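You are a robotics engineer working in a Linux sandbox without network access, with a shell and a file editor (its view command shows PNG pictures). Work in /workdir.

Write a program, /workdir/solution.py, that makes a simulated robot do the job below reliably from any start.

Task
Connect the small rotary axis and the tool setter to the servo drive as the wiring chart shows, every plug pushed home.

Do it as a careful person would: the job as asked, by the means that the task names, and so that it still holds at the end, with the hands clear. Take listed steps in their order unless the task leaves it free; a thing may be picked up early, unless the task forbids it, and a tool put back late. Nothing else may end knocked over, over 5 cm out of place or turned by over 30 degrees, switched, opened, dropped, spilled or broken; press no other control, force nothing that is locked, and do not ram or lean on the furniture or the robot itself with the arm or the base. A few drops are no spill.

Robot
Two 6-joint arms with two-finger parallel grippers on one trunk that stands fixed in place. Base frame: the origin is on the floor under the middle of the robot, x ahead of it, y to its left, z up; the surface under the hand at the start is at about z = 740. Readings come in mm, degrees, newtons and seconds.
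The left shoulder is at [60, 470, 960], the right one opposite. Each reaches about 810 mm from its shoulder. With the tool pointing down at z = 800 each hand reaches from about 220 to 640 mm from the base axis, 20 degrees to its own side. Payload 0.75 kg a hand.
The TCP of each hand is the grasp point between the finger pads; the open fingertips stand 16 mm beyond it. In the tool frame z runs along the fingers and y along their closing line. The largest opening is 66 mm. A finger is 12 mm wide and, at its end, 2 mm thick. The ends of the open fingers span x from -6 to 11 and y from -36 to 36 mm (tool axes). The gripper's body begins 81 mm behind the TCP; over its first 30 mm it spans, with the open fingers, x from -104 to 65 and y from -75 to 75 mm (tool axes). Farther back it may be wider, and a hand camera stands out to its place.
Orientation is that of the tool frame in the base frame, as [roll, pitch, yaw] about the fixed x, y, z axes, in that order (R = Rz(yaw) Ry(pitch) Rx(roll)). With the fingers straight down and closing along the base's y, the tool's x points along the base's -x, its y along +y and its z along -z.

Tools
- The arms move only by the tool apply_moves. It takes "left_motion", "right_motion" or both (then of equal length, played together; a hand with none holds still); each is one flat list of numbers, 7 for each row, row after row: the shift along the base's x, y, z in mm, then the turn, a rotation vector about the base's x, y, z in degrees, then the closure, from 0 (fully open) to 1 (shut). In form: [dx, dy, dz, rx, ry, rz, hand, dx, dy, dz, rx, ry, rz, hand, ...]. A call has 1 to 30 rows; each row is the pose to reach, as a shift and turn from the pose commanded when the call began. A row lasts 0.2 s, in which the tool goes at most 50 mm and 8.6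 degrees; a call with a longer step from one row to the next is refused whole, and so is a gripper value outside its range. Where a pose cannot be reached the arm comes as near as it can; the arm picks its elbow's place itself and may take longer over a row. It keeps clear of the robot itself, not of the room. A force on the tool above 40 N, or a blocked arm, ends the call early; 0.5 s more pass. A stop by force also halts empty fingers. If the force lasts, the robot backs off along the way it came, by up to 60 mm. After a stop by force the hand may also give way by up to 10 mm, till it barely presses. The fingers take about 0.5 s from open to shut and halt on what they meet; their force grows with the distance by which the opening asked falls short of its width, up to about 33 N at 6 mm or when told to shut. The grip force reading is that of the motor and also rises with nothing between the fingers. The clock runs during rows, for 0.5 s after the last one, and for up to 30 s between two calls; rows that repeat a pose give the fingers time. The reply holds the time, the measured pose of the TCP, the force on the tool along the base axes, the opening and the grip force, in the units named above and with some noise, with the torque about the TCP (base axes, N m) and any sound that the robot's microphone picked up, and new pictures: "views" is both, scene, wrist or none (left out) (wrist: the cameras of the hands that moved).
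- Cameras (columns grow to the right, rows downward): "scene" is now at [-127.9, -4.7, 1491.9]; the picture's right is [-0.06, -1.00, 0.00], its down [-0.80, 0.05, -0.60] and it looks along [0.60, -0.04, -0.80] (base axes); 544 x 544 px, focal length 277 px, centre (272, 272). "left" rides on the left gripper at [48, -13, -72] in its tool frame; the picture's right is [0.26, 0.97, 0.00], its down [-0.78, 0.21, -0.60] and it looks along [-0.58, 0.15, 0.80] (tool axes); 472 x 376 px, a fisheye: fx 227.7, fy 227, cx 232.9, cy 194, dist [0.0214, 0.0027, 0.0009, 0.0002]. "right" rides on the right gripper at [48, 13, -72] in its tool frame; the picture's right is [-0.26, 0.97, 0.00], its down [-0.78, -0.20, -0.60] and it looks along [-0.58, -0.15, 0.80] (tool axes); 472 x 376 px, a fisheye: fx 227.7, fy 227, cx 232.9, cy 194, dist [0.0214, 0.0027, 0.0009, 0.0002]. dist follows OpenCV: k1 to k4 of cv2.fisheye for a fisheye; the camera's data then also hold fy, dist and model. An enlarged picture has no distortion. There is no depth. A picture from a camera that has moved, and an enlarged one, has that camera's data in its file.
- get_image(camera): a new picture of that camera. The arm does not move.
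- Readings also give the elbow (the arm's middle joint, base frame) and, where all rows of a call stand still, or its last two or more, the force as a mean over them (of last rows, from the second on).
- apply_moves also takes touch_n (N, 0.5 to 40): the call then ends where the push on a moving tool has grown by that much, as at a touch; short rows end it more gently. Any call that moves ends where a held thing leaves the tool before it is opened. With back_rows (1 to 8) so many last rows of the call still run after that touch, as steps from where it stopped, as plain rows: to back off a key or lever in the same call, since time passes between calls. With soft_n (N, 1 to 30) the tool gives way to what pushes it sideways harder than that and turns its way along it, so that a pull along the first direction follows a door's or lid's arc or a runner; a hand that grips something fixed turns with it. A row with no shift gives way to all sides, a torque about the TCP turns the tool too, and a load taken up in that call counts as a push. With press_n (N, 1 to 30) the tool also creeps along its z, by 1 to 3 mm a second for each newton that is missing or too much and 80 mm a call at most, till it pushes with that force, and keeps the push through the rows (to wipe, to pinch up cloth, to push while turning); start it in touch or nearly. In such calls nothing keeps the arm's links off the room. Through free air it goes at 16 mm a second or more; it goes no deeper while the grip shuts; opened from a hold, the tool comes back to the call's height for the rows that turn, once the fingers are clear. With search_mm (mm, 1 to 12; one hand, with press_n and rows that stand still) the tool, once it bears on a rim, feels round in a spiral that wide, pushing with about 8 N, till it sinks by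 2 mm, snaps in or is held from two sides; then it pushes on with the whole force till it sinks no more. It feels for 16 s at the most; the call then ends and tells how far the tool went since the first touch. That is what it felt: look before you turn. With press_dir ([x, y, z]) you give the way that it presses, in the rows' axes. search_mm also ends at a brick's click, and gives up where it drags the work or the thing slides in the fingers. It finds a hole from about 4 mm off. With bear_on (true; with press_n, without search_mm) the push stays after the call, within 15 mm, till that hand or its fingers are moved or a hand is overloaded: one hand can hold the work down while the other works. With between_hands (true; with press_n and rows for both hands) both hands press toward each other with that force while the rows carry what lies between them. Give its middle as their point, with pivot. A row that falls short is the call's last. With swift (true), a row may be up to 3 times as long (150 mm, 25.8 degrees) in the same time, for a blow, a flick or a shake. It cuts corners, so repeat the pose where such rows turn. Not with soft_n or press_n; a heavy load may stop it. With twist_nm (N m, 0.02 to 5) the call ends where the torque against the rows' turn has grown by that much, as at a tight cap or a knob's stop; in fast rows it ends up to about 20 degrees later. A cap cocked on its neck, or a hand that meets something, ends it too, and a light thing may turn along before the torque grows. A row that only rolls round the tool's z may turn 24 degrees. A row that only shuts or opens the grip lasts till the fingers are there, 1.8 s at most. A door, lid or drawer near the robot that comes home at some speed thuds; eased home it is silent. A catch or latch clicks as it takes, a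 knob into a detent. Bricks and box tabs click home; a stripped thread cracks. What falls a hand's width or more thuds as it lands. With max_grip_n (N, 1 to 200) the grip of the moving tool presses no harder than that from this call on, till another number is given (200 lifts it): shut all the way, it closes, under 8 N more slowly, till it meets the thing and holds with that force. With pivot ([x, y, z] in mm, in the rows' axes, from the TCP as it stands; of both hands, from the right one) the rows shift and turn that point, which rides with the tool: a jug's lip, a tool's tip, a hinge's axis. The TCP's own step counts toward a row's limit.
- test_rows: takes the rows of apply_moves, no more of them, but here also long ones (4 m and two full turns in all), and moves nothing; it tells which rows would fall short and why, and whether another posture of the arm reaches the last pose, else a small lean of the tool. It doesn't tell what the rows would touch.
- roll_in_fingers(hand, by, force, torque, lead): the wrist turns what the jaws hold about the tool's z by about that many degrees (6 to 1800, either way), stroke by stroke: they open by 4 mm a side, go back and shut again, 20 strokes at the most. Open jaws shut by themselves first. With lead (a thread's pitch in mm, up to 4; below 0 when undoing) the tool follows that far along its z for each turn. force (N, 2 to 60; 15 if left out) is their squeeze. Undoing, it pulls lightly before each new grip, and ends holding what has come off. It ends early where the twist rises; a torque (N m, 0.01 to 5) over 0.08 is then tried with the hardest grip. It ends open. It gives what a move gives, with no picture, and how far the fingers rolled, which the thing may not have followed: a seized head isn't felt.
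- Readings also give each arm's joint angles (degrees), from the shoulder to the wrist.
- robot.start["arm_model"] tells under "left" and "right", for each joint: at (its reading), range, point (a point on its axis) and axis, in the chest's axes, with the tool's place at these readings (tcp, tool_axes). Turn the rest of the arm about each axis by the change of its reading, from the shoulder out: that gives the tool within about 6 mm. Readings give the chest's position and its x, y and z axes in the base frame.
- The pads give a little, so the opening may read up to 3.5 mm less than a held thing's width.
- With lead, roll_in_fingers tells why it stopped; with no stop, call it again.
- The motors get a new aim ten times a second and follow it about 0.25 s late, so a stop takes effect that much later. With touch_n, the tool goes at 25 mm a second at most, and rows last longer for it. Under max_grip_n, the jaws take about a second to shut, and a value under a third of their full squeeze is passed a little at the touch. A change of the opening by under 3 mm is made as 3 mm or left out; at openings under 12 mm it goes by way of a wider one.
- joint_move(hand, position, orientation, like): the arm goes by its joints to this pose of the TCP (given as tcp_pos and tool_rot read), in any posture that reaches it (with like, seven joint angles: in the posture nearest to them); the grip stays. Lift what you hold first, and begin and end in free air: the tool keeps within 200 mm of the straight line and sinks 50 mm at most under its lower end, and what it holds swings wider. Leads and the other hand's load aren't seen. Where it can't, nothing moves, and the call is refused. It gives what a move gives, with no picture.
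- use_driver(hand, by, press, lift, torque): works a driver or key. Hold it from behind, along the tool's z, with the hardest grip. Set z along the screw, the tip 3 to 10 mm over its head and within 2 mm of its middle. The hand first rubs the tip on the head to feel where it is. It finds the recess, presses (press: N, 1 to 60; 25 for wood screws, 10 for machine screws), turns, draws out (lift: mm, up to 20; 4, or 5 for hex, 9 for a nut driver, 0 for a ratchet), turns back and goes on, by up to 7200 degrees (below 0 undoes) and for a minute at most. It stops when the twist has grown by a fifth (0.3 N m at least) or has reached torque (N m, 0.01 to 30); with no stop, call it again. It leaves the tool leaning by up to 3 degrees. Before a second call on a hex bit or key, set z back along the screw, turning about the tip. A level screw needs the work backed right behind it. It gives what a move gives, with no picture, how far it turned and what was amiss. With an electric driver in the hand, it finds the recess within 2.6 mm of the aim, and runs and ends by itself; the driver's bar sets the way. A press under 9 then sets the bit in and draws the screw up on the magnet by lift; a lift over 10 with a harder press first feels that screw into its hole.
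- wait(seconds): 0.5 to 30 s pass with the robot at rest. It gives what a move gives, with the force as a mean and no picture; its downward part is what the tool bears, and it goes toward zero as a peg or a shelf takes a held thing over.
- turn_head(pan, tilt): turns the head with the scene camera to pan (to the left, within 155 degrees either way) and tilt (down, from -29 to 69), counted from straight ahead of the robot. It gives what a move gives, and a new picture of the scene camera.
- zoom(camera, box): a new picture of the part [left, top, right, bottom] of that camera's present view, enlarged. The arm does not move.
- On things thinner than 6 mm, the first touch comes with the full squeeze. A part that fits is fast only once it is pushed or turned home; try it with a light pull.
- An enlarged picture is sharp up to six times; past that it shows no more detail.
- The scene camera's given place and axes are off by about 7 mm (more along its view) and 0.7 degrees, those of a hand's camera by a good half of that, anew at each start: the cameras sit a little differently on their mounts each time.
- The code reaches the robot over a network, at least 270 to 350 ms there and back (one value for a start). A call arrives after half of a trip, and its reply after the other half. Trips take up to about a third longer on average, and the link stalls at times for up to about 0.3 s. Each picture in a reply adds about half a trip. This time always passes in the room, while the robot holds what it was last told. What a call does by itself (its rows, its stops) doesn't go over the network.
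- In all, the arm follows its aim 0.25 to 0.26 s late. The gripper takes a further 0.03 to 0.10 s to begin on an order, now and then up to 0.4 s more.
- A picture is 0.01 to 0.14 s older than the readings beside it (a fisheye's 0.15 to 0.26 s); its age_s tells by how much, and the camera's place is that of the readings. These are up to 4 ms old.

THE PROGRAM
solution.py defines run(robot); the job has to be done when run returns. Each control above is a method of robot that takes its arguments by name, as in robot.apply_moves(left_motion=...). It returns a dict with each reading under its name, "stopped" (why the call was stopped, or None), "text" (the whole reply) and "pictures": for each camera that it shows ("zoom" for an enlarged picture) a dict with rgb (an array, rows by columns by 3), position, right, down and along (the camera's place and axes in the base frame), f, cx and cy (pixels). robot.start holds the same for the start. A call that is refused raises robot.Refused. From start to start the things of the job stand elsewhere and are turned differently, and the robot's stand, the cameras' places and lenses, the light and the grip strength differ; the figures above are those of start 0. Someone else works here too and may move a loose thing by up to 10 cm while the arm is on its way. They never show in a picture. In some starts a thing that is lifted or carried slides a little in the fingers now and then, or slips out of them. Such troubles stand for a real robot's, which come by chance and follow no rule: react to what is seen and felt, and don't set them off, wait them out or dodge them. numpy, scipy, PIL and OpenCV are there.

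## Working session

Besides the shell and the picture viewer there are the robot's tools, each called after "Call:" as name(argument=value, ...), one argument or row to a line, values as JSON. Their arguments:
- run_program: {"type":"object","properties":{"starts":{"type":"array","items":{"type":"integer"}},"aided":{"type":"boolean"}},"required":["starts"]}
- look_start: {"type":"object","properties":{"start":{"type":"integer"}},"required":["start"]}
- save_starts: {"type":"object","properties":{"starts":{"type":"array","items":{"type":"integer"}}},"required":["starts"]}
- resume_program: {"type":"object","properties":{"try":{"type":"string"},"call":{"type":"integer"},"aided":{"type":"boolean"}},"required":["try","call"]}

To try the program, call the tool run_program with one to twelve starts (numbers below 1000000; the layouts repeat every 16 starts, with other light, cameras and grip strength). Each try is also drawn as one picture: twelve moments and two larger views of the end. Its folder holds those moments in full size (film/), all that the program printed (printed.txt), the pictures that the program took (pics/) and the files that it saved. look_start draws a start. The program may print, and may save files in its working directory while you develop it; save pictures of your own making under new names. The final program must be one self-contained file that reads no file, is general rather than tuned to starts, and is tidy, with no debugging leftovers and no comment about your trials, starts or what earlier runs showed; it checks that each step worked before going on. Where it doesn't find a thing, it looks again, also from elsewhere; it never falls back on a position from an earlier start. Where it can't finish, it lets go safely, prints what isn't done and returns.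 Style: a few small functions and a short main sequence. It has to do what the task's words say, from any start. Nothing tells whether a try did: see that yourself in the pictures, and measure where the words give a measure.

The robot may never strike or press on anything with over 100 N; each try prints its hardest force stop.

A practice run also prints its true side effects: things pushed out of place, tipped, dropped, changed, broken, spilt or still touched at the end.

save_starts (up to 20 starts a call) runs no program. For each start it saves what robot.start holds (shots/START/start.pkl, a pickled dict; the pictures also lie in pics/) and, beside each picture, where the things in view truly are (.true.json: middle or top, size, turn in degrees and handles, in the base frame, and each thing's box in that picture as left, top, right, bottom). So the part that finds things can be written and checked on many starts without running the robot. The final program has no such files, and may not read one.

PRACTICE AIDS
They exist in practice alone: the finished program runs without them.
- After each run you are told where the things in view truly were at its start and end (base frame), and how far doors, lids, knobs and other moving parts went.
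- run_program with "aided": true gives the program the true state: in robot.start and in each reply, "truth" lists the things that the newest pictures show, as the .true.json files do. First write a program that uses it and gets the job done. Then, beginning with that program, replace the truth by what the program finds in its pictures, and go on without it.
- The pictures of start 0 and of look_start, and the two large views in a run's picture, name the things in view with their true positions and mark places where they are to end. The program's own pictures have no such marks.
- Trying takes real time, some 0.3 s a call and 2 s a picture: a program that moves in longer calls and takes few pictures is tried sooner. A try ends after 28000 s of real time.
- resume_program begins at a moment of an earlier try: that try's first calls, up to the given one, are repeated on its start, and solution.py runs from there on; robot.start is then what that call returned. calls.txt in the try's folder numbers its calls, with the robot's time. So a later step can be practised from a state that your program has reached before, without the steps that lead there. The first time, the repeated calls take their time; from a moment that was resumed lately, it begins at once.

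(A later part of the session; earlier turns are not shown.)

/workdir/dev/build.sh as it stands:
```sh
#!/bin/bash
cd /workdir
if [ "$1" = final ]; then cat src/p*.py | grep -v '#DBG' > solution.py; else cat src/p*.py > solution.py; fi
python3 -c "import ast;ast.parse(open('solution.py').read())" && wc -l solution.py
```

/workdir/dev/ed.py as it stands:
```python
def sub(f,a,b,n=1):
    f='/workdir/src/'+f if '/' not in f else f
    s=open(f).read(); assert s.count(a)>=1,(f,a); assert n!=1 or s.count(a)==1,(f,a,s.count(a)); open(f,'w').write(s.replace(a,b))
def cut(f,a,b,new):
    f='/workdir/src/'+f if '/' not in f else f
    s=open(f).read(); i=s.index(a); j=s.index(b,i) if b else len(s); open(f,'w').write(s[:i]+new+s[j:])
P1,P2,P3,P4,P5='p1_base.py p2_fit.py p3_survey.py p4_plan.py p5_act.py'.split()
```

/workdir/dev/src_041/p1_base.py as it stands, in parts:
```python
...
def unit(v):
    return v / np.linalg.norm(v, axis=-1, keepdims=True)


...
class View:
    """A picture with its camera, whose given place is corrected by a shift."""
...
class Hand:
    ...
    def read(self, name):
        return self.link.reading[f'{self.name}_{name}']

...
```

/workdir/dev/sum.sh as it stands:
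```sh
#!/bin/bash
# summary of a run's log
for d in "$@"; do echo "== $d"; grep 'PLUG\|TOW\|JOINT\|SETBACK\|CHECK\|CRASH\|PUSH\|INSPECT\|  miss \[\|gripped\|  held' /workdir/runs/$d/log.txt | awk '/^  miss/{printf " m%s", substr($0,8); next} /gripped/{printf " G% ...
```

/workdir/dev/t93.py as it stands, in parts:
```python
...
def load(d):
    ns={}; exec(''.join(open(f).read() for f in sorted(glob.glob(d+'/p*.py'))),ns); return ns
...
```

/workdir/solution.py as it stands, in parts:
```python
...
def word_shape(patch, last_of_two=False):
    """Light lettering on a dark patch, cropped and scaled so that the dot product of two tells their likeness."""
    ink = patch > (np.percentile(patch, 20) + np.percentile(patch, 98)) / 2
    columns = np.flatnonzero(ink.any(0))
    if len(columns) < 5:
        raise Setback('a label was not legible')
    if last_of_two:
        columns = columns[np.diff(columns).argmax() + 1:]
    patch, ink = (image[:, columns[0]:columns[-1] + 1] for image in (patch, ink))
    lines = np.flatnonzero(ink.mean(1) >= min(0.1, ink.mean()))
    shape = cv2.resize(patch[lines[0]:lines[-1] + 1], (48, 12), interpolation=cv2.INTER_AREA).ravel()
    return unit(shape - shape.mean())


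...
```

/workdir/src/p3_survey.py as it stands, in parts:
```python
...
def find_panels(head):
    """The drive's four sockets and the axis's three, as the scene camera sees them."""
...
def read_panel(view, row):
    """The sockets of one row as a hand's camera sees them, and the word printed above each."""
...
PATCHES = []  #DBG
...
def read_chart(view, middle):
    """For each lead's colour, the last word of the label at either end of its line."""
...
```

View /workdir/dev/a.png

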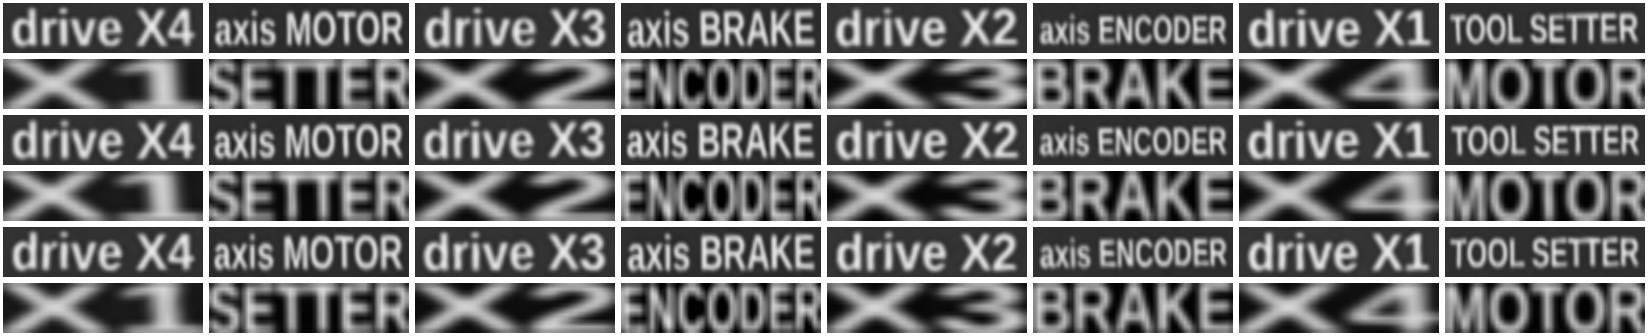

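```bash
cd /workdir; cat > dev/t94.py <<'E'
import sys,json,cv2,numpy as np,glob,os
exec(''.join(open(f).read() for f in sorted(glob.glob('/workdir/src/p*.py'))))
def pic(f):
    j=json.load(open(f)); j['rgb']=cv2.imread(f[:-4]+'png')[...,::-1].copy(); return j
out=[]
def strip(ps): 
    ps=[np.pad(cv2.resize(p,(200,56)),3,constant_values=255) for p in ps]
    return np.hstack(ps+[np.zeros_like(ps[0])]*(8-len(ps)))
for n in sys.argv[1:]:
    fs=iter(sorted(glob.glob(f'runs/{n}/pics/*_zoom.json'),key=lambda f:int(os.path.basename(f).split('_')[0])))
    class H:
        def look(s,*a): return View(pic(next(fs)))
    h=H(); rows=find_panels(h); mid=np.vstack(rows).mean(0)+[200,0,130]
    chart=read_chart(h.look(),mid); words=[]; PATCHES.clear()
    for row in rows:
        v=h.look()
        while abs(v.position[2]-900)>60: v=h.look()
        words+=read_panel(v,row)[1]
    out+=[strip(PATCHES)*1.5,strip([w.reshape(12,48)*1500+100 for w in words]),strip([chart[c][k].reshape(12,48)*1500+100 for c,k in (('yellow',0),('green',0),('blue',0),('orange',0),('blue',1),('orange',1),('green',1))])]
cv2.imwrite('dev/a.png',np.vstack(out).clip(0,255).astype('u1'))
E
python3 dev/t94.py 030_start48 033_start74 040_start152 038_start124 040_start153
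```

```text
(no output)
```

View /workdir/dev/a.png

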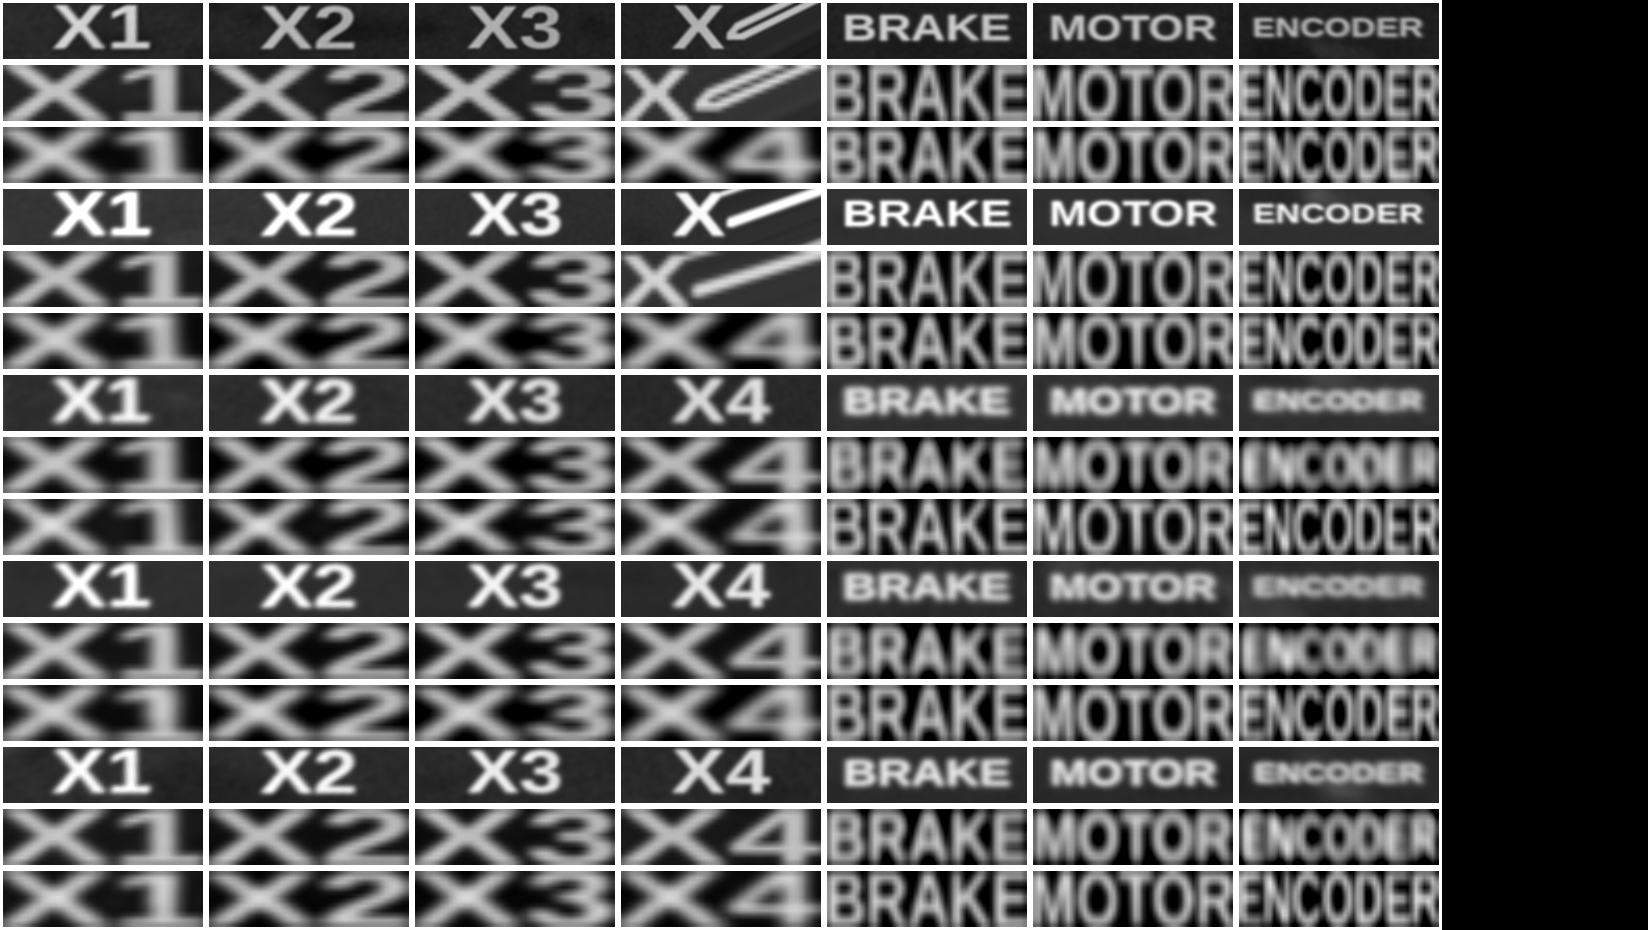

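```bash
cd /workdir; cat > dev/t95.py <<'E'
import sys,json,cv2,numpy as np,glob,os,pickle
from multiprocessing import Pool
cv2.setNumThreads(1)
exec(''.join(open(f).read() for f in sorted(glob.glob('/workdir/src/p*.py'))))
def pic(f):
    j=json.load(open(f)); j['rgb']=cv2.imread(f[:-4]+'png')[...,::-1].copy(); return j
def one(d):
    fs=iter(sorted(glob.glob(d+'/pics/*_zoom.json'),key=lambda f:int(os.path.basename(f).split('_')[0])))
    class H:
        def look(s,*a): return View(pic(next(fs)))
    h=H(); rows=find_panels(h); mid=np.vstack(rows).mean(0)+[200,0,130]
    chart=read_chart(h.look(),mid); words=[]
    for row in rows:
        v=h.look()
        while abs(v.position[2]-900)>60: v=h.look()
        words+=read_panel(v,row)[1]
    return d,words,[chart[c][k] for c,k in (('yellow',0),('green',0),('blue',0),('orange',0),('blue',1),('orange',1),('green',1),('yellow',1))]
ds=sorted(d for d in glob.glob('/workdir/runs/0[34]*_start*') if os.path.exists(d+'/pics/000_scene.png') and len(glob.glob(d+'/pics/*_zoom.json'))>30 and '030_start48' not in d and '033_start74' not in d)
if not os.path.exists('dev/words.pkl'): pickle.dump(Pool(2).map(one,ds),open('dev/words.pkl','wb'))
R=pickle.load(open('dev/words.pkl','rb'))
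for s in (0.01,0.6,0.8,1.0,1.3):
    def f(w):
        w=cv2.GaussianBlur(w.reshape(12,48),(0,0),s).ravel(); return unit(w-w.mean())
    lo,fa,mg=[],[],[]
    for d,a,b in R:
        M=np.array([f(w) for w in a])@np.array([f(w) for w in b]).T
        dg=np.diag(M).copy(); np.fill_diagonal(M,-1)
        lo.append(dg.min()); fa.append(M[4:].max()); mg.append([(dg-M.max(1))[:4].min(),(dg-M.max(1))[4:].min()])
    print(s,np.sort(lo)[:5]*100,'false',np.sort(fa)[-4:]*100,'margins',np.sort(mg,0)[:3].T*100)
E
python3 dev/t95.py
```

```text
0.01 [45.1 57.7 58.5 59.6 62.5] false [28.1 29.  30.2 31.7] margins [[ 7.5  7.7  9. ]
 [23.4 29.5 30.6]]
0.6 [43.5 54.9 59.1 59.2 61.8] false [26.  27.4 27.5 30.2] margins [[ 6.8  7.8  8.4]
 [25.  31.5 33.1]]
0.8 [42.8 53.3 58.8 59.9 61.5] false [28.4 29.  29.1 30.3] margins [[ 6.2  7.8  7.9]
 [26.6 33.  35.1]]
1.0 [42.5 52.1 58.5 60.7 61.2] false [33.7 33.9 34.4 34.6] margins [[ 5.8  7.5  7.8]
 [28.7 34.6 36.7]]
1.3 [42.8 50.7 58.2 61.2 62. ] false [45.1 45.4 45.6 46.4] margins [[ 5.7  7.3  7.6]
 [30.  34.8 38.3]]
```

```bash
cd /workdir; cat > dev/t96.py <<'E'
import cv2,numpy as np,pickle
np.set_printoptions(precision=1,suppress=True,linewidth=200)
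R=pickle.load(open('dev/words.pkl','rb'))
unit=lambda v:v/np.linalg.norm(v)
V={'plain':lambda w:w,'rowmean':lambda w:w-w.mean(1,keepdims=True),'inner':lambda w:w[1:-1],
 'both':lambda w:(w-w.mean(1,keepdims=True))[1:-1],
 'hp4':lambda w:w-cv2.blur(w,(9,1)),'hp6':lambda w:w-cv2.blur(w,(13,1)),'hp10':lambda w:w-cv2.blur(w,(21,1)),
 'rowmean+b':lambda w:cv2.GaussianBlur(w-w.mean(1,keepdims=True),(0,0),0.8)}
for n,g in V.items():
    def f(w):
        w=g(w.reshape(12,48)).ravel(); return unit(w-w.mean())
    lo,fa,mg=[],[],[]
    for d,a,b in R:
        M=np.array([f(w) for w in a])@np.array([f(w) for w in b]).T
        dg=np.diag(M).copy(); np.fill_diagonal(M,-1)
        lo.append(dg.min()); fa.append(M[4:].max()); mg.append([(dg-M.max(1))[:4].min(),(dg-M.max(1))[4:].min()])
    print(n,np.sort(lo)[:5]*100,'false',np.sort(fa)[-4:]*100,'margins',*np.sort(mg,0)[:3].T*100)
E
python3 dev/t96.py
```

```text
plain [45.1 57.7 58.5 59.6 62.5] false [28.1 29.  30.2 31.7] margins [7.5 7.7 9. ] [23.4 29.5 30.6]
rowmean [61.7 66.  71.8 73.4 76.9] false [20.3 21.6 23.3 25.1] margins [ 8.4 10.3 10.3] [48.8 49.  55.4]
inner [43.4 55.6 56.5 58.1 61.5] false [23.1 23.1 23.4 23.9] margins [ 8.7 10.5 10.6] [31.1 39.1 42. ]
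both [59.9 64.5 69.9 72.2 75.5] false [23.3 23.7 23.8 25.1] margins [ 9.2 11.2 11.3] [46.2 47.2 53.9]
hp4 [58.7 62.  69.8 71.7 75.3] false [16.8 19.2 19.6 26.5] margins [-3.8 -0.6  0.3] [42.3 47.5 56.8]
hp6 [61.  64.5 71.3 73.6 76.3] false [18.6 20.3 20.4 28.3] margins [-3.1  0.5  0.8] [51.  52.1 62.3]
hp10 [59.1 62.9 69.7 71.4 76.2] false [16.  16.3 16.3 22.4] margins [3.1 5.6 6. ] [44.8 46.9 54.7]
rowmean+b [70.6 75.  79.9 80.3 81.8] false [26.2 26.6 27.7 31.7] margins [7.  8.8 9. ] [55.3 56.7 57.7]
```

```bash
cd /workdir; python3 - <<'E'
import sys; sys.path.insert(0,'dev')
from ed import *
sub(P3,'''(48, 12), interpolation=cv2.INTER_AREA).ravel()
    return unit(shape - shape.mean())''','''(48, 12), interpolation=cv2.INTER_AREA)
    return unit((shape - shape.mean(1, keepdims=True)).ravel())''')
E
python3 dev/t93.py; dev/build.sh final; grep -c DBG solution.py; awk 'length>120' solution.py | wc -l; cp solution.py dev/final_042.py; md5sum solution.py; diff dev/final_041.py solution.py
```

```text
106
030_start48 [('', np.float64(6.9), np.float64(-0.5)), ('', np.float64(8.9), np.float64(0.5))]
033_start74 [('', np.float64(6.5), np.float64(-3.0)), ('', np.float64(20.1), np.float64(9.0))]
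038_start124 [('ygbobog', np.float64(58.9), np.float64(10.7)), ('ygbobog', np.float64(76.9), np.float64(12.2))]
038_start130 [('ygbobog', np.float64(66.4), np.float64(13.3)), ('ygbobog', np.float64(82.3), np.float64(13.8))]
039_start77 [('ygbobog', np.float64(59.7), np.float64(14.4)), ('ygbobog', np.float64(71.8), np.float64(13.9))]
040_start152 [('ygbobog', np.float64(51.0), np.float64(14.7)), ('ygbobog', np.float64(61.7), np.float64(12.5))]
040_start153 [('ygbobog', np.float64(60.9), np.float64(10.6)), ('ygbobog', np.float64(66.0), np.float64(14.8))]
041_start160 [('', np.float64(14.1), np.float64(1.8)), ('ygbobog', np.float64(87.4), np.float64(17.1))]
041_start161 [('ygbobog', np.float64(61.1), np.float64(11.5)), ('ygbobog', np.float64(73.4), np.float64(14.2))]
041_start166 [('ygbobog', np.float64(66.5), np.float64(14.3)), ('ygbobog', np.float64(79.6), np.float64(15.1))]
[ 6.5  6.9 14.1 51.  58.9 59.7 60.9 61.1 66.4 66.5 69.5 70.1 70.4 70.9 73.5 73.7 74.2 74.6 74.7 74.8] [-3.  -0.5  1.8  8.   8.7  8.7  8.9  9.5  9.6  9.7  9.7  9.8  9.9  9.9 10.2 10.2 10.3 10.6 10.7 10.7]
[ 8.9 20.1 61.7 66.  71.8 73.4 76.9 79.5 79.6 80.3 82.3 82.9 83.3 83.9 84.4 85.7 85.8 85.9 85.9 86.3] [ 0.5  8.4  9.  10.3 10.3 10.8 10.9 11.  11.2 11.2 11.3 11.6 11.8 12.  12.2 12.3 12.3 12.4 12.5 12.5]
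1277 solution.py
0
0
326857906dbd2998aca439c1b69a56ef  solution.py
505,506c505,506
<     shape = cv2.resize(patch[lines[0]:lines[-1] + 1], (48, 12), interpolation=cv2.INTER_AREA).ravel()
<     return unit(shape - shape.mean())
---
>     shape = cv2.resize(patch[lines[0]:lines[-1] + 1], (48, 12), interpolation=cv2.INTER_AREA)
>     return unit((shape - shape.mean(1, keepdims=True)).ravel())
522a523,536
> def find_labels(grey):
>     """The middle (in pixels) and the last word of each dark label on the chart, from left to right."""
>     paper = cv2.morphologyEx(grey, cv2.MORPH_CLOSE, np.ones((101, 101), 'u1'))
>     diagonals, labels = np.array([[-1, -1], [1, -1], [1, 1], [-1, 1]]), []
>     for outline in cv2.findContours((grey < 0.5 * paper).astype('u1'), cv2.RETR_EXTERNAL, cv2.CHAIN_APPROX_NONE)[0]:
>         corners = outline[(outline[:, 0] @ diagonals.T).argmax(0), 0].astype('f4')
>         width, height = length(corners[[1, 3]] - corners[0])
>         if 170 < width < 380 and 35 < height < 90 and cv2.contourArea(outline) > 0.85 * width * height:
>             upright = cv2.getPerspectiveTransform(corners, np.float32([130, 24] + diagonals * [136, 29]))
>             patch = cv2.warpPerspective(grey, upright, (260, 48))
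>             labels.append((*corners.mean(0).astype(int), word_shape(patch, last_of_two=True)))
>     return sorted(labels, key=itemgetter(0))
> 
> 
528,538c542
<     grey = flat(smooth(view).max(2))
<     paper = cv2.morphologyEx(grey, cv2.MORPH_CLOSE, np.ones((101, 101), 'u1'))
<     labels = []
<     for outline in cv2.findContours((grey < 0.5 * paper).astype('u1'), cv2.RETR_EXTERNAL, cv2.CHAIN_APPROX_NONE)[0]:
<         centre, (width, height), angle = cv2.minAreaRect(outline)
<         width, height, angle = (height, width, angle - 90) if angle > 45 else (width, height, angle)
<         if 170 < width < 380 and 40 < height < 90 and cv2.contourArea(outline) > 0.85 * width * height:
<             level = cv2.warpAffine(grey, cv2.getRotationMatrix2D(centre, angle, 1), grey.shape[::-1])
<             patch = cv2.getRectSubPix(level, (int(width) - 16, int(height) - 14), centre)
<             labels.append((*np.round(centre).astype(int), word_shape(patch, last_of_two=True)))
<     labels.sort(key=itemgetter(0))
---
>     labels = find_labels(flat(smooth(view).max(2)))
```

Call:
run_program(
  starts=[172,173,174,175,176,177,178,179,180,181,182,183],
)

```text
start 172: the program ran to its end; ended at 547 s after 312 calls; force stops 0; side effects: none; picture: runs/042_start172/film.png
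truly, at the start (base frame, mm): orange lead middle [242.0, 50.0, 743.0]; orange plug middle [239.0, 293.0, 748.0], turned 1.0 degrees; orange plug middle [245.0, -192.0, 748.0], turned 1.0 degrees; green lead middle [354.0, 156.0, 743.0]; green plug middle [369.0, 396.0, 748.0], turned -4.0 degrees; green plug middle [333.0, -84.0, 748.0], turned -4.0 degrees; blue lead middle [360.0, 70.0, 744.0]; blue plug middle [318.0, 307.0, 748.0], turned 11.0 degrees; blue plug middle [397.0, -168.0, 748.0], turned 10.0 degrees; yellow lead middle [470.0, 265.0, 744.0]; yellow plug middle [482.0, 99.0, 748.0], turned -2.0 degrees
truly, at the end (base frame, mm): orange lead middle [368.0, -18.0, 760.0]; orange plug middle [487.0, 80.0, 789.0], turned -94.0 degrees; orange plug middle [487.0, -110.0, 789.0], turned 56.0 degrees; green lead middle [400.0, 8.0, 767.0]; green plug middle [487.0, 187.0, 789.0], turned -96.0 degrees; green plug middle [487.0, -164.0, 788.0], turned 88.0 degrees; blue lead middle [368.0, 25.0, 757.0]; blue plug middle [487.0, 132.0, 788.0], turned -92.0 degrees; blue plug middle [487.0, -56.0, 788.0], turned 90.0 degrees; yellow lead middle [435.0, 322.0, 754.0]; yellow plug middle [487.0, 241.0, 789.0], turned 84.0 degrees; rest pad middle [377.0, -577.0, 761.0], turned -90.0 degrees; stepped top jaw middle [343.0, 595.0, 760.0], turned 3.0 degrees; heel post middle [377.0, -619.0, 771.0], turned -90.0 degrees; locating pin middle [423.0, -577.0, 769.0], turned -90.0 degrees; stepped top jaw middle [428.0, 595.0, 760.0], turned -4.0 degrees
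All seven plugs are home.

start 173: the program ran to its end; ended at 624 s after 351 calls; force stops 0; side effects: none; picture: runs/042_start173/film.png
truly, at the start (base frame, mm): orange lead middle [370.0, 93.0, 744.0]; orange plug middle [367.0, 327.0, 748.0], turned 4.0 degrees; orange plug middle [389.0, -137.0, 748.0], turned 5.0 degrees; green lead middle [314.0, 94.0, 743.0]; green plug middle [319.0, 336.0, 748.0], turned -1.0 degrees; green plug middle [310.0, -149.0, 748.0], turned -1.0 degrees; blue lead middle [358.0, 8.0, 744.0]; blue plug middle [363.0, 245.0, 748.0], turned 0.0 degrees; blue plug middle [350.0, -230.0, 748.0], turned 2.0 degrees; yellow lead middle [406.0, 236.0, 745.0]; yellow plug middle [416.0, 76.0, 748.0], turned 1.0 degrees; wiring chart middle [679.0, 10.0, 873.0], turned -90.0 degrees
truly, at the end (base frame, mm): orange lead middle [324.0, -42.0, 759.0]; orange plug middle [437.0, 29.0, 789.0], turned -94.0 degrees; orange plug middle [437.0, -160.0, 789.0], turned 74.0 degrees; green lead middle [348.0, -42.0, 769.0]; green plug middle [437.0, 136.0, 788.0], turned -91.0 degrees; green plug middle [436.0, -214.0, 789.0], turned 85.0 degrees; blue lead middle [343.0, -6.0, 762.0]; blue plug middle [437.0, 84.0, 789.0], turned -94.0 degrees; blue plug middle [437.0, -106.0, 787.0], turned 102.0 degrees; yellow lead middle [383.0, 263.0, 753.0]; yellow plug middle [436.0, 191.0, 787.0], turned 94.0 degrees; stepped top jaw middle [293.0, 545.0, 760.0], turned 3.0 degrees; stepped top jaw middle [378.0, 545.0, 760.0], turned -4.0 degrees; rest pad middle [327.0, -627.0, 761.0], turned -90.0 degrees; locating pin middle [373.0, -627.0, 769.0], turned -90.0 degrees; master jaw middle [285.0, 630.0, 759.0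], turned -6.0 degrees
All seven plugs are home.

start 174: the program ran to its end; ended at 575 s after 359 calls; force stops 0; side effects: none; picture: runs/042_start174/film.png
truly, at the start (base frame, mm): orange lead middle [291.0, -5.0, 743.0]; orange plug middle [339.0, 233.0, 748.0], turned -11.0 degrees; orange plug middle [244.0, -242.0, 748.0], turned -11.0 degrees; green lead middle [372.0, -5.0, 743.0]; green plug middle [409.0, 232.0, 748.0], turned -6.0 degrees; green plug middle [329.0, -242.0, 748.0], turned -9.0 degrees; blue lead middle [371.0, -114.0, 744.0]; blue plug middle [369.0, 125.0, 748.0], turned -6.0 degrees; blue plug middle [364.0, -355.0, 748.0], turned 0.0 degrees; yellow lead middle [443.0, 144.0, 744.0]; yellow plug middle [435.0, -14.0, 748.0], turned -7.0 degrees; wiring chart middle [729.0, -72.0, 873.0], turned -88.0 degrees
truly, at the end (base frame, mm): orange lead middle [369.0, -151.0, 758.0]; orange plug middle [487.0, -70.0, 788.0], turned -92.0 degrees; orange plug middle [487.0, -260.0, 788.0], turned -85.0 degrees; green lead middle [410.0, -135.0, 759.0]; green plug middle [487.0, 37.0, 788.0], turned -91.0 degrees; green plug middle [486.0, -314.0, 789.0], turned 84.0 degrees; blue lead middle [442.0, -119.0, 757.0]; blue plug middle [486.0, -15.0, 788.0], turned -94.0 degrees; blue plug middle [487.0, -206.0, 788.0], turned 94.0 degrees; yellow lead middle [435.0, 171.0, 753.0]; yellow plug middle [487.0, 91.0, 788.0], turned 91.0 degrees; stepped top jaw middle [343.0, 445.0, 760.0], turned 3.0 degrees; master jaw middle [335.0, 530.0, 759.0], turned -6.0 degrees; stepped top jaw middle [428.0, 445.0, 760.0], turned -4.0 degrees; master jaw middle [420.0, 530.0, 759.0], turned 7.0 degrees; stepped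 top jaw middle [513.0, 446.0, 760.0], turned 9.0 degrees
All seven plugs are home.

start 175: the program ran to its end; ended at 863 s after 464 calls; force stops 0; side effects: none; picture: runs/042_start175/film.png
truly, at the start (base frame, mm): orange lead middle [341.0, 65.0, 743.0]; orange plug middle [346.0, 307.0, 748.0], turned -1.0 degrees; orange plug middle [336.0, -178.0, 748.0], turned -1.0 degrees; green lead middle [493.0, 180.0, 743.0]; green plug middle [476.0, 422.0, 748.0], turned 4.0 degrees; green plug middle [507.0, -61.0, 748.0], turned 6.0 degrees; blue lead middle [501.0, -6.0, 744.0]; blue plug middle [458.0, 227.0, 748.0], turned 5.0 degrees; blue plug middle [541.0, -242.0, 748.0], turned 10.0 degrees; yellow lead middle [533.0, 243.0, 744.0]; yellow plug middle [545.0, 72.0, 748.0], turned 0.0 degrees
truly, at the end (base frame, mm): orange lead middle [416.0, -30.0, 759.0]; orange plug middle [537.0, 78.0, 788.0], turned -89.0 degrees; orange plug middle [537.0, -110.0, 789.0], turned 79.0 degrees; green lead middle [458.0, 14.0, 759.0]; green plug middle [537.0, 187.0, 788.0], turned 96.0 degrees; green plug middle [537.0, -164.0, 789.0], turned 89.0 degrees; blue lead middle [444.0, 68.0, 760.0]; blue plug middle [537.0, 133.0, 789.0], turned 79.0 degrees; blue plug middle [536.0, -56.0, 787.0], turned -77.0 degrees; yellow lead middle [495.0, 331.0, 754.0]; yellow plug middle [537.0, 241.0, 787.0], turned 101.0 degrees; rest pad middle [427.0, -577.0, 761.0], turned -90.0 degrees; stepped top jaw middle [393.0, 595.0, 760.0], turned 3.0 degrees; heel post middle [427.0, -619.0, 771.0], turned -90.0 degrees; locating pin middle [473.0, -577.0, 769.0], turned -90.0 degrees; master jaw middle [385.0, 680.0, 759.0], turned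 -6.0 degrees
the left hand did not get a grip
the left hand did not get a grip
the left hand did not get a grip
the left hand did not get a grip
the left hand did not get a grip
All seven plugs are home.

start 176: the program ran to its end; ended at 991 s after 648 calls; force stops 0; side effects: none; picture: runs/042_start176/film.png
truly, at the start (base frame, mm): orange lead middle [417.0, -2.0, 744.0]; orange plug middle [360.0, 233.0, 748.0], turned 15.0 degrees; orange plug middle [477.0, -235.0, 748.0], turned 8.0 degrees; green lead middle [337.0, -83.0, 743.0]; green plug middle [323.0, 159.0, 748.0], turned 3.0 degrees; green plug middle [352.0, -325.0, 748.0], turned 3.0 degrees; blue lead middle [453.0, -103.0, 743.0]; blue plug middle [460.0, 137.0, 748.0], turned 3.0 degrees; blue plug middle [447.0, -343.0, 748.0], turned 2.0 degrees; yellow lead middle [455.0, 131.0, 744.0]; yellow plug middle [471.0, -29.0, 751.0], turned 66.0 degrees
truly, at the end (base frame, mm): orange lead middle [381.0, -142.0, 762.0]; orange plug middle [487.0, -70.0, 788.0], turned -92.0 degrees; orange plug middle [487.0, -260.0, 789.0], turned 87.0 degrees; green lead middle [400.0, -139.0, 766.0]; green plug middle [487.0, 38.0, 788.0], turned -95.0 degrees; green plug middle [487.0, -314.0, 787.0], turned 95.0 degrees; blue lead middle [388.0, -102.0, 756.0]; blue plug middle [487.0, -16.0, 787.0], turned -92.0 degrees; blue plug middle [486.0, -206.0, 787.0], turned 93.0 degrees; yellow lead middle [435.0, 173.0, 752.0]; yellow plug middle [487.0, 91.0, 787.0], turned 96.0 degrees; stepped top jaw middle [343.0, 445.0, 760.0], turned 3.0 degrees; master jaw middle [335.0, 530.0, 759.0], turned -6.0 degrees; stepped top jaw middle [428.0, 445.0, 760.0], turned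 -4.0 degrees; master jaw middle [420.0, 530.0, 759.0], turned 7.0 degrees; rest pad middle [377.0, -727.0, 761.0], turned -90.0 degrees
the fingers did not get round the blue plug
the fingers did not get round the blue plug
the blue plug did not go home
the orange plug is not where it was
All seven plugs are home.

start 177: the program ran to its end; ended at 602 s after 395 calls; force stops 0; side effects: none; picture: runs/042_start177/film.png
truly, at the start (base frame, mm): orange lead middle [235.0, 22.0, 743.0]; orange plug middle [234.0, 265.0, 748.0], turned 0.0 degrees; orange plug middle [237.0, -220.0, 748.0], turned 0.0 degrees; green lead middle [275.0, 109.0, 743.0]; green plug middle [271.0, 351.0, 748.0], turned 1.0 degrees; green plug middle [280.0, -134.0, 748.0], turned 1.0 degrees; blue lead middle [383.0, 130.0, 743.0]; blue plug middle [384.0, 373.0, 748.0], turned 0.0 degrees; blue plug middle [382.0, -112.0, 748.0], turned 0.0 degrees; yellow lead middle [390.0, 243.0, 746.0]; yellow plug middle [389.0, 87.0, 748.0], turned -2.0 degrees; wiring chart middle [675.0, -5.0, 873.0], turned -86.0 degrees
truly, at the end (base frame, mm): orange lead middle [316.0, -81.0, 760.0]; orange plug middle [437.0, 29.0, 788.0], turned -89.0 degrees; orange plug middle [437.0, -160.0, 788.0], turned -89.0 degrees; green lead middle [352.0, -41.0, 766.0]; green plug middle [437.0, 137.0, 789.0], turned -94.0 degrees; green plug middle [437.0, -214.0, 789.0], turned 83.0 degrees; blue lead middle [324.0, 6.0, 756.0]; blue plug middle [437.0, 83.0, 787.0], turned -85.0 degrees; blue plug middle [437.0, -106.0, 788.0], turned 91.0 degrees; yellow lead middle [383.0, 273.0, 756.0]; yellow plug middle [436.0, 191.0, 789.0], turned 85.0 degrees; stepped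 top jaw middle [293.0, 545.0, 760.0], turned 3.0 degrees; rest pad middle [327.0, -627.0, 761.0], turned -90.0 degrees; locating pin middle [373.0, -627.0, 769.0], turned -90.0 degrees; stepped top jaw middle [378.0, 545.0, 760.0], turned -4.0 degrees; heel post middle [327.0, -669.0, 771.0], turned -90.0 degrees
the yellow plug is not where it was
All seven plugs are home.

start 178: the program ran to its end; ended at 593 s after 339 calls; force stops 0; side effects: none; picture: runs/042_start178/film.png
truly, at the start (base frame, mm): orange lead middle [326.0, 118.0, 743.0]; orange plug middle [276.0, 355.0, 748.0], turned 12.0 degrees; orange plug middle [377.0, -119.0, 748.0], turned 12.0 degrees; green lead middle [261.0, -33.0, 743.0]; green plug middle [272.0, 210.0, 748.0], turned -3.0 degrees; green plug middle [250.0, -275.0, 748.0], turned -3.0 degrees; blue lead middle [418.0, -48.0, 743.0]; blue plug middle [416.0, 194.0, 748.0], turned 1.0 degrees; blue plug middle [421.0, -291.0, 748.0], turned 1.0 degrees; yellow lead middle [395.0, 247.0, 744.0]; yellow plug middle [400.0, 92.0, 748.0], turned -1.0 degrees; wiring chart middle [672.0, 58.0, 873.0], turned -90.0 degrees
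truly, at the end (base frame, mm): orange lead middle [321.0, -53.0, 755.0]; orange plug middle [436.0, 29.0, 787.0], turned -88.0 degrees; orange plug middle [437.0, -160.0, 788.0], turned 87.0 degrees; green lead middle [351.0, -41.0, 765.0]; green plug middle [437.0, 137.0, 789.0], turned -95.0 degrees; green plug middle [437.0, -214.0, 788.0], turned 90.0 degrees; blue lead middle [346.0, -17.0, 757.0]; blue plug middle [437.0, 82.0, 788.0], turned -86.0 degrees; blue plug middle [437.0, -106.0, 788.0], turned 90.0 degrees; yellow lead middle [387.0, 273.0, 753.0]; yellow plug middle [437.0, 191.0, 788.0], turned 90.0 degrees; stepped top jaw middle [293.0, 545.0, 760.0], turned 3.0 degrees; stepped top jaw middle [378.0, 545.0, 760.0], turned -4.0 degrees; rest pad middle [327.0, -627.0, 761.0], turned -90.0 degrees; locating pin middle [373.0, -627.0, 769.0], turned -90.0 degrees; master jaw middle [285.0, 630.0, 759.0], turned -6.0 degrees
All seven plugs are home.

start 179: the program ran to its end; ended at 509 s after 311 calls; force stops 0; side effects: none; picture: runs/042_start179/film.png
truly, at the start (base frame, mm): orange lead middle [301.0, 37.0, 743.0]; orange plug middle [304.0, 280.0, 748.0], turned -1.0 degrees; orange plug middle [298.0, -205.0, 748.0], turned -1.0 degrees; green lead middle [375.0, 20.0, 743.0]; green plug middle [361.0, 262.0, 748.0], turned 3.0 degrees; green plug middle [388.0, -222.0, 748.0], turned 3.0 degrees; blue lead middle [454.0, 61.0, 743.0]; blue plug middle [452.0, 303.0, 748.0], turned 0.0 degrees; blue plug middle [455.0, -182.0, 748.0], turned 0.0 degrees; yellow lead middle [498.0, 218.0, 744.0]; yellow plug middle [477.0, 51.0, 748.0], turned -3.0 degrees; stepped top jaw middle [393.0, 545.0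, 760.0], turned 3.0 degrees
truly, at the end (base frame, mm): orange lead middle [416.0, -68.0, 760.0]; orange plug middle [537.0, 29.0, 789.0], turned -93.0 degrees; orange plug middle [537.0, -160.0, 788.0], turned 87.0 degrees; green lead middle [453.0, -39.0, 766.0]; green plug middle [537.0, 138.0, 788.0], turned -96.0 degrees; green plug middle [537.0, -214.0, 788.0], turned 92.0 degrees; blue lead middle [421.0, -31.0, 757.0]; blue plug middle [537.0, 83.0, 788.0], turned -94.0 degrees; blue plug middle [537.0, -106.0, 789.0], turned 84.0 degrees; yellow lead middle [480.0, 262.0, 757.0]; yellow plug middle [537.0, 191.0, 789.0], turned 89.0 degrees; stepped top jaw middle [393.0, 545.0, 760.0], turned 3.0 degrees; rest pad middle [427.0, -627.0, 761.0], turned -90.0 degrees; master jaw middle [385.0, 630.0, 759.0], turned -6.0 degrees; stepped top jaw middle [478.0, 545.0, 760.0], turned -4.0 degrees; heel post middle [427.0, -669.0, 771.0], turned -90.0 degrees
All seven plugs are home.

start 180: the program ran to its end; ended at 583 s after 328 calls; force stops 0; side effects: none; picture: runs/042_start180/film.png
truly, at the start (base frame, mm): orange lead middle [332.0, 29.0, 745.0]; orange plug middle [339.0, 270.0, 749.0], turned -6.0 degrees; orange plug middle [334.0, -210.0, 748.0], turned 0.0 degrees; green lead middle [340.0, 131.0, 743.0]; green plug middle [299.0, 369.0, 748.0], turned 11.0 degrees; green plug middle [378.0, -106.0, 748.0], turned 4.0 degrees; blue lead middle [532.0, 2.0, 743.0]; blue plug middle [536.0, 246.0, 748.0], turned -4.0 degrees; blue plug middle [538.0, -241.0, 748.0], turned 0.0 degrees; yellow lead middle [520.0, 238.0, 744.0]; yellow plug middle [508.0, 66.0, 748.0], turned 8.0 degrees
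truly, at the end (base frame, mm): orange lead middle [417.0, -21.0, 757.0]; orange plug middle [537.0, 79.0, 787.0], turned -86.0 degrees; orange plug middle [537.0, -110.0, 789.0], turned 83.0 degrees; green lead middle [449.0, 7.0, 768.0]; green plug middle [537.0, 187.0, 788.0], turned -89.0 degrees; green plug middle [537.0, -164.0, 788.0], turned -82.0 degrees; blue lead middle [424.0, 9.0, 758.0]; blue plug middle [537.0, 133.0, 788.0], turned -95.0 degrees; blue plug middle [537.0, -56.0, 788.0], turned 91.0 degrees; yellow lead middle [478.0, 302.0, 755.0]; yellow plug middle [537.0, 240.0, 789.0], turned 90.0 degrees; rest pad middle [427.0, -577.0, 761.0], turned -90.0 degrees; stepped top jaw middle [393.0, 595.0, 760.0], turned 3.0 degrees; heel post middle [427.0, -619.0, 771.0], turned -90.0 degrees; locating pin middle [473.0, -577.0, 769.0], turned -90.0 degrees; stepped top jaw middle [478.0, 595.0, 760.0], turned -4.0 degrees
All seven plugs are home.

start 181: the program ran to its end; ended at 561 s after 345 calls; force stops 0; side effects: none; picture: runs/042_start181/film.png
truly, at the start (base frame, mm): orange lead middle [293.0, 72.0, 743.0]; orange plug middle [298.0, 314.0, 748.0], turned -1.0 degrees; orange plug middle [289.0, -171.0, 748.0], turned -1.0 degrees; green lead middle [382.0, -26.0, 743.0]; green plug middle [327.0, 210.0, 748.0], turned 13.0 degrees; green plug middle [436.0, -263.0, 748.0], turned 13.0 degrees; blue lead middle [480.0, -102.0, 743.0]; blue plug middle [488.0, 140.0, 748.0], turned -2.0 degrees; blue plug middle [472.0, -345.0, 748.0], turned -2.0 degrees; yellow lead middle [446.0, 180.0, 744.0]; yellow plug middle [435.0, 17.0, 748.0], turned -4.0 degrees; wiring chart middle [728.0, -12.0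, 873.0], turned -87.0 degrees
truly, at the end (base frame, mm): orange lead middle [366.0, -128.0, 760.0]; orange plug middle [486.0, -20.0, 788.0], turned -94.0 degrees; orange plug middle [487.0, -210.0, 788.0], turned 87.0 degrees; green lead middle [408.0, -91.0, 756.0]; green plug middle [487.0, 86.0, 787.0], turned -82.0 degrees; green plug middle [486.0, -264.0, 789.0], turned 85.0 degrees; blue lead middle [368.0, -72.0, 761.0]; blue plug middle [487.0, 33.0, 789.0], turned -96.0 degrees; blue plug middle [487.0, -156.0, 788.0], turned 90.0 degrees; yellow lead middle [436.0, 221.0, 753.0]; yellow plug middle [487.0, 140.0, 788.0], turned 90.0 degrees; stepped top jaw middle [343.0, 495.0, 760.0], turned 3.0 degrees; master jaw middle [335.0, 580.0, 759.0], turned -6.0 degrees; stepped top jaw middle [428.0, 495.0, 760.0], turned -4.0 degrees; master jaw middle [420.0, 580.0, 759.0], turned 7.0 degrees; rest pad middle [377.0, -677.0, 761.0], turned -90.0 degrees
All seven plugs are home.

start 182: the program ran to its end; ended at 595 s after 374 calls; force stops 0; side effects: none; picture: runs/042_start182/film.png
truly, at the start (base frame, mm): orange lead middle [261.0, 52.0, 743.0]; orange plug middle [271.0, 294.0, 748.0], turned -2.0 degrees; orange plug middle [250.0, -190.0, 748.0], turned -2.0 degrees; green lead middle [406.0, 123.0, 744.0]; green plug middle [374.0, 355.0, 748.0], turned 11.0 degrees; green plug middle [467.0, -96.0, 748.0], turned 22.0 degrees; blue lead middle [418.0, -38.0, 744.0]; blue plug middle [385.0, 188.0, 748.0], turned -18.0 degrees; blue plug middle [472.0, -269.0, 748.0], turned 11.0 degrees; yellow lead middle [454.0, 250.0, 744.0]; yellow plug middle [490.0, 102.0, 748.0], turned 23.0 degrees; wiring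 chart middle [735.0, 8.0, 873.0], turned -89.0 degrees
truly, at the end (base frame, mm): orange lead middle [367.0, -78.0, 759.0]; orange plug middle [487.0, 30.0, 789.0], turned -97.0 degrees; orange plug middle [487.0, -160.0, 789.0], turned 84.0 degrees; green lead middle [407.0, -38.0, 761.0]; green plug middle [487.0, 137.0, 788.0], turned -94.0 degrees; green plug middle [487.0, -214.0, 789.0], turned 87.0 degrees; blue lead middle [401.0, 3.0, 759.0]; blue plug middle [487.0, 84.0, 788.0], turned -93.0 degrees; blue plug middle [487.0, -106.0, 788.0], turned 90.0 degrees; yellow lead middle [440.0, 282.0, 758.0]; yellow plug middle [487.0, 191.0, 788.0], turned -89.0 degrees; stepped top jaw middle [343.0, 545.0, 760.0], turned 3.0 degrees; rest pad middle [377.0, -627.0, 761.0], turned -90.0 degrees; locating pin middle [423.0, -627.0, 769.0], turned -90.0 degrees; heel post middle [377.0, -669.0, 771.0], turned -90.0 degrees; stepped top jaw middle [428.0, 545.0, 760.0], turned -4.0 degrees
All seven plugs are home.

start 183: the program ran to its end; ended at 748 s after 441 calls; force stops 0; side effects: none; picture: runs/042_start183/film.png
truly, at the start (base frame, mm): orange lead middle [250.0, -103.0, 743.0]; orange plug middle [240.0, 139.0, 748.0], turned 2.0 degrees; orange plug middle [260.0, -345.0, 748.0], turned 2.0 degrees; green lead middle [451.0, -101.0, 743.0]; green plug middle [471.0, 141.0, 748.0], turned -5.0 degrees; green plug middle [431.0, -343.0, 748.0], turned -5.0 degrees; blue lead middle [352.0, -70.0, 743.0]; blue plug middle [316.0, 170.0, 748.0], turned 8.0 degrees; blue plug middle [388.0, -310.0, 748.0], turned 9.0 degrees; yellow lead middle [449.0, 120.0, 744.0]; yellow plug middle [433.0, -47.0, 748.0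], turned -1.0 degrees; wiring chart middle [727.0, -32.0, 873.0], turned -93.0 degrees; stepped top jaw middle [343.0, 445.0, 760.0], turned 3.0 degrees
truly, at the end (base frame, mm): orange lead middle [372.0, -152.0, 758.0]; orange plug middle [487.0, -70.0, 787.0], turned -91.0 degrees; orange plug middle [486.0, -260.0, 788.0], turned 88.0 degrees; green lead middle [422.0, -144.0, 766.0]; green plug middle [487.0, 38.0, 789.0], turned -137.0 degrees; green plug middle [487.0, -314.0, 789.0], turned -92.0 degrees; blue lead middle [363.0, -110.0, 763.0]; blue plug middle [486.0, -16.0, 789.0], turned -93.0 degrees; blue plug middle [487.0, -206.0, 787.0], turned -97.0 degrees; yellow lead middle [435.0, 171.0, 753.0]; yellow plug middle [487.0, 92.0, 789.0], turned 86.0 degrees; stepped top jaw middle [343.0, 445.0, 760.0], turned 3.0 degrees; master jaw middle [335.0, 530.0, 759.0], turned -6.0 degrees; stepped top jaw middle [428.0, 445.0, 760.0], turned -4.0 degrees; master jaw middle [420.0, 530.0, 759.0], turned 7.0 degrees; master jaw middle [505.0, 530.0, 759.0], turned 0.0 degrees
the left hand did not get a grip
All seven plugs are home.
```

```bash
cd /workdir; dev/sum.sh 040_start153 040_start151 | grep -B1 'not get a grip'; grep -B16 'did not get a grip' runs/040_start153/log.txt | grep -v 'loose\|sockets\|rank' | cut -c1-170 | head -70; cut -c1-100 runs/042_start175/printed.txt; grep -n 'yellow\|grip' runs/042_start175/calls.txt | head -3
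```

```text
TOW yellow [442.7 17.7 748.3] left at [451.3 103. 742. ] -93.91 tilt 0 roll 18 by [-50 64 0] 0.00
SETBACK the left hand did not get a grip
TOW yellow [442.7 17.1 748.3] left at [453.4 102.2 742. ] 82.81 tilt 0 roll -18 by [-50 64 0] 0.00
SETBACK the left hand did not get a grip
TOW yellow [442.7 17.7 748.3] left at [453.5 102.9 742. ] -97.72 tilt 15 roll 18 by [-50 64 0] 0.00
SETBACK the left hand did not get a grip
--
TOW green [477.5 138.6 748.3] left at [471.8 25.2 742. ] -81.84 tilt 15 roll 18 by [-75 -96 0] 0.00
SETBACK the left hand did not get a grip
  cost [7.7]
  pinch cost 6.82
  tow cost 0.42 inside 0
TOW yellow [442.7  17.7 748.3] left at [451.3 103.  742. ] -93.91 tilt 0 roll 18 by [-50  64   0] 0.00
    l t: 49.0 by [ 120.6 -366.  -209.1] [ 16.2 -15.6 -94.6] p [399.1 106.1 870. ] F [-2.9  1.6 -0.3] gap 19.90 0.10
    l t: 50.6 by [ 24.3  -6.  -60.6] [ 0.3 -0.9 -0. ] p [422.3  98.5 809. ] F [-4.   2.6  0.5] gap 19.90 0.00
  cable #14 [453.1 102.9 742. ] -94.65
    l t: 52.3 by [ 12.9   1.6 -19.6] [-0.2 -0.3 -0. ] p [434.9  98.6 788.6] F [-3.1  2.8  0.9] gap 19.90 0.00
  cable #15 [454.3 102.7 742. ] -97.87
    l t: 54.0 by [  7.1   2.1 -10.2] [-0.2  0.2 -0. ] p [442.7 100.8 779.2] F [-2.9  3.3  1.1] gap 19.90 0.00
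    l t: 55.0 by [ 1.8 -0.3 -8.4] [ 0.2  0.4 -0.1] p [444.2 100.9 769.9] F [-3.   2.8  0.9] gap 19.90 0.10
    l t: 57.1 by [  7.7  -1.  -22. ] [-0.1  0.   0.3] p [447.8 100.5 763.2] F [-0.8  1.3  4.8] gap 20.10 0.50 stopped in row 6 (left hand): the force on the tool changed 
    l t: 58.2 by [-0.  -0.  -3.6] [0. 0. 0.] p [448.  100.8 763.3] F [1.3 0.  0.4] gap 11.00 0.00
    l t: 59.8 by [-0.  -0.  -3.6] [0. 0. 0.] p [449.4  98.7 763.5] F [ 0.1 -0.3  0.3] gap 0.00 25.70
SETBACK the left hand did not get a grip
--
  cost [7.7]
  pinch cost 6.83
  tow cost 0.42 inside 0
TOW yellow [442.7  17.1 748.3] left at [453.4 102.2 742. ] 82.81 tilt 0 roll -18 by [-50  64   0] 0.00
    l t: 79.9 by [ 124.1 -360.2 -203.9] [-15.8 -14.6  82. ] p [404.2 109.  873.2] F [-2.   3.1 -0.7] gap 19.90 0.00
    l t: 81.4 by [ 22.   -2.8 -63.8] [-2.5 -0.3 -0.9] p [423.8 104.2 811.9] F [-1.6  0.2  1.1] gap 19.90 0.10
  cable #19 [451.9 102.4 742. ] 82.13
    l t: 83.0 by [ 10.9   2.2 -22.5] [-0.1 -0.2 -1.1] p [433.6 108.9 786.8] F [-2.7  2.3  1.9] gap 19.90 0.10
  cable #20 [453.2 102.2 742. ] 83.52
    l t: 84.7 by [ 8.2 -1.9 -8.4] [-0.  -0.1 -0.1] p [441.9 107.6 778.8] F [-3.8  3.6  2. ] gap 19.90 0.10
    l t: 85.9 by [ 2.4 -0.9 -8. ] [-0.1  0.   0.2] p [444.7 106.6 769.8] F [-2.6  2.6  1.3] gap 19.90 0.10
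    l t: 88.0 by [  6.9  -0.9 -21.9] [-0.1 -0.1  0.1] p [446.8 106.6 763.4] F [-3.2  2.8  6.2] gap 20.30 1.70 stopped in row 6 (left hand): the force on the tool changed 
    l t: 89.2 by [-0.  -0.  -3.7] [0. 0. 0.] p [447.  105.7 763.5] F [ 0.4 -0.7  0.7] gap 11.20 0.10
    l t: 90.3 by [-0.  -0.  -3.7] [0. 0. 0.] p [448.8 104.5 764.1] F [ 0.3 -1.2  1.2] gap 0.00 23.90
SETBACK the left hand did not get a grip
--
  cost [7.7]
  pinch cost 7.20
  tow cost 0.42 inside 0
TOW yellow [442.7  17.7 748.3] left at [453.5 102.9 742. ] -97.72 tilt 15 roll 18 by [-50  64   0] 0.00
    l t: 109.5 by [ 122.5 -357.8 -203. ] [ -0.3 -30.5 -98.8] p [400.8 114.6 871.7] F [-3.   2.3  0.1] gap 19.90 0.10
    l t: 111.0 by [ 25.2  -9.4 -62.1] [ 0.5 -0.7  0.4] p [424.6 102.2 811.7] F [-2.6  2.3  1.1] gap 19.90 0.00
  cable #24 [460. 102. 742.] -98.13
    l t: 112.7 by [ 17.9   2.1 -22.1] [-0.1 -0.3  0.1] p [442.  103.4 789.6] F [-3.3  3.2  1.4] gap 19.90 0.20
  cable #25 [460.3 101.9 742. ] -97.05
    l t: 114.5 by [  6.7   1.6 -11. ] [-0.1  0.2 -0.2] p [448.7 105.3 778.2] F [-3.2  1.7  1.5] gap 19.90 0.10
    l t: 115.6 by [ 2.5 -0.6 -7.2] [-0.   0.1  0.1] p [450.8 104.7 770.9] F [-3.3  2.4  0.1] gap 19.90 0.10
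    l t: 117.5 by [  7.7  -1.1 -22.7] [0.1 0.1 0.2] p [453.3 104.4 766.7] F [-2.8  2.8  6.3] gap 20.30 1.10 stopped in row 5 (left hand): the force on the tool changed by
    l t: 119.1 by [-0.  -0.  -3.7] [0. 0. 0.] p [453.6 103.8 766.9] F [-1.   0.3  1.2] gap 11.20 0.10
    l t: 120.7 by [-0.  -0.  -3.7] [0. 0. 0.] p [455.1 102.7 766.7] F [-2.   1.3  1. ] gap 0.00 24.40
SETBACK the left hand did not get a grip
the left hand did not get a grip
the left hand did not get a grip
the left hand did not get a grip
the left hand did not get a grip
the left hand did not get a grip
All seven plugs are home.
```

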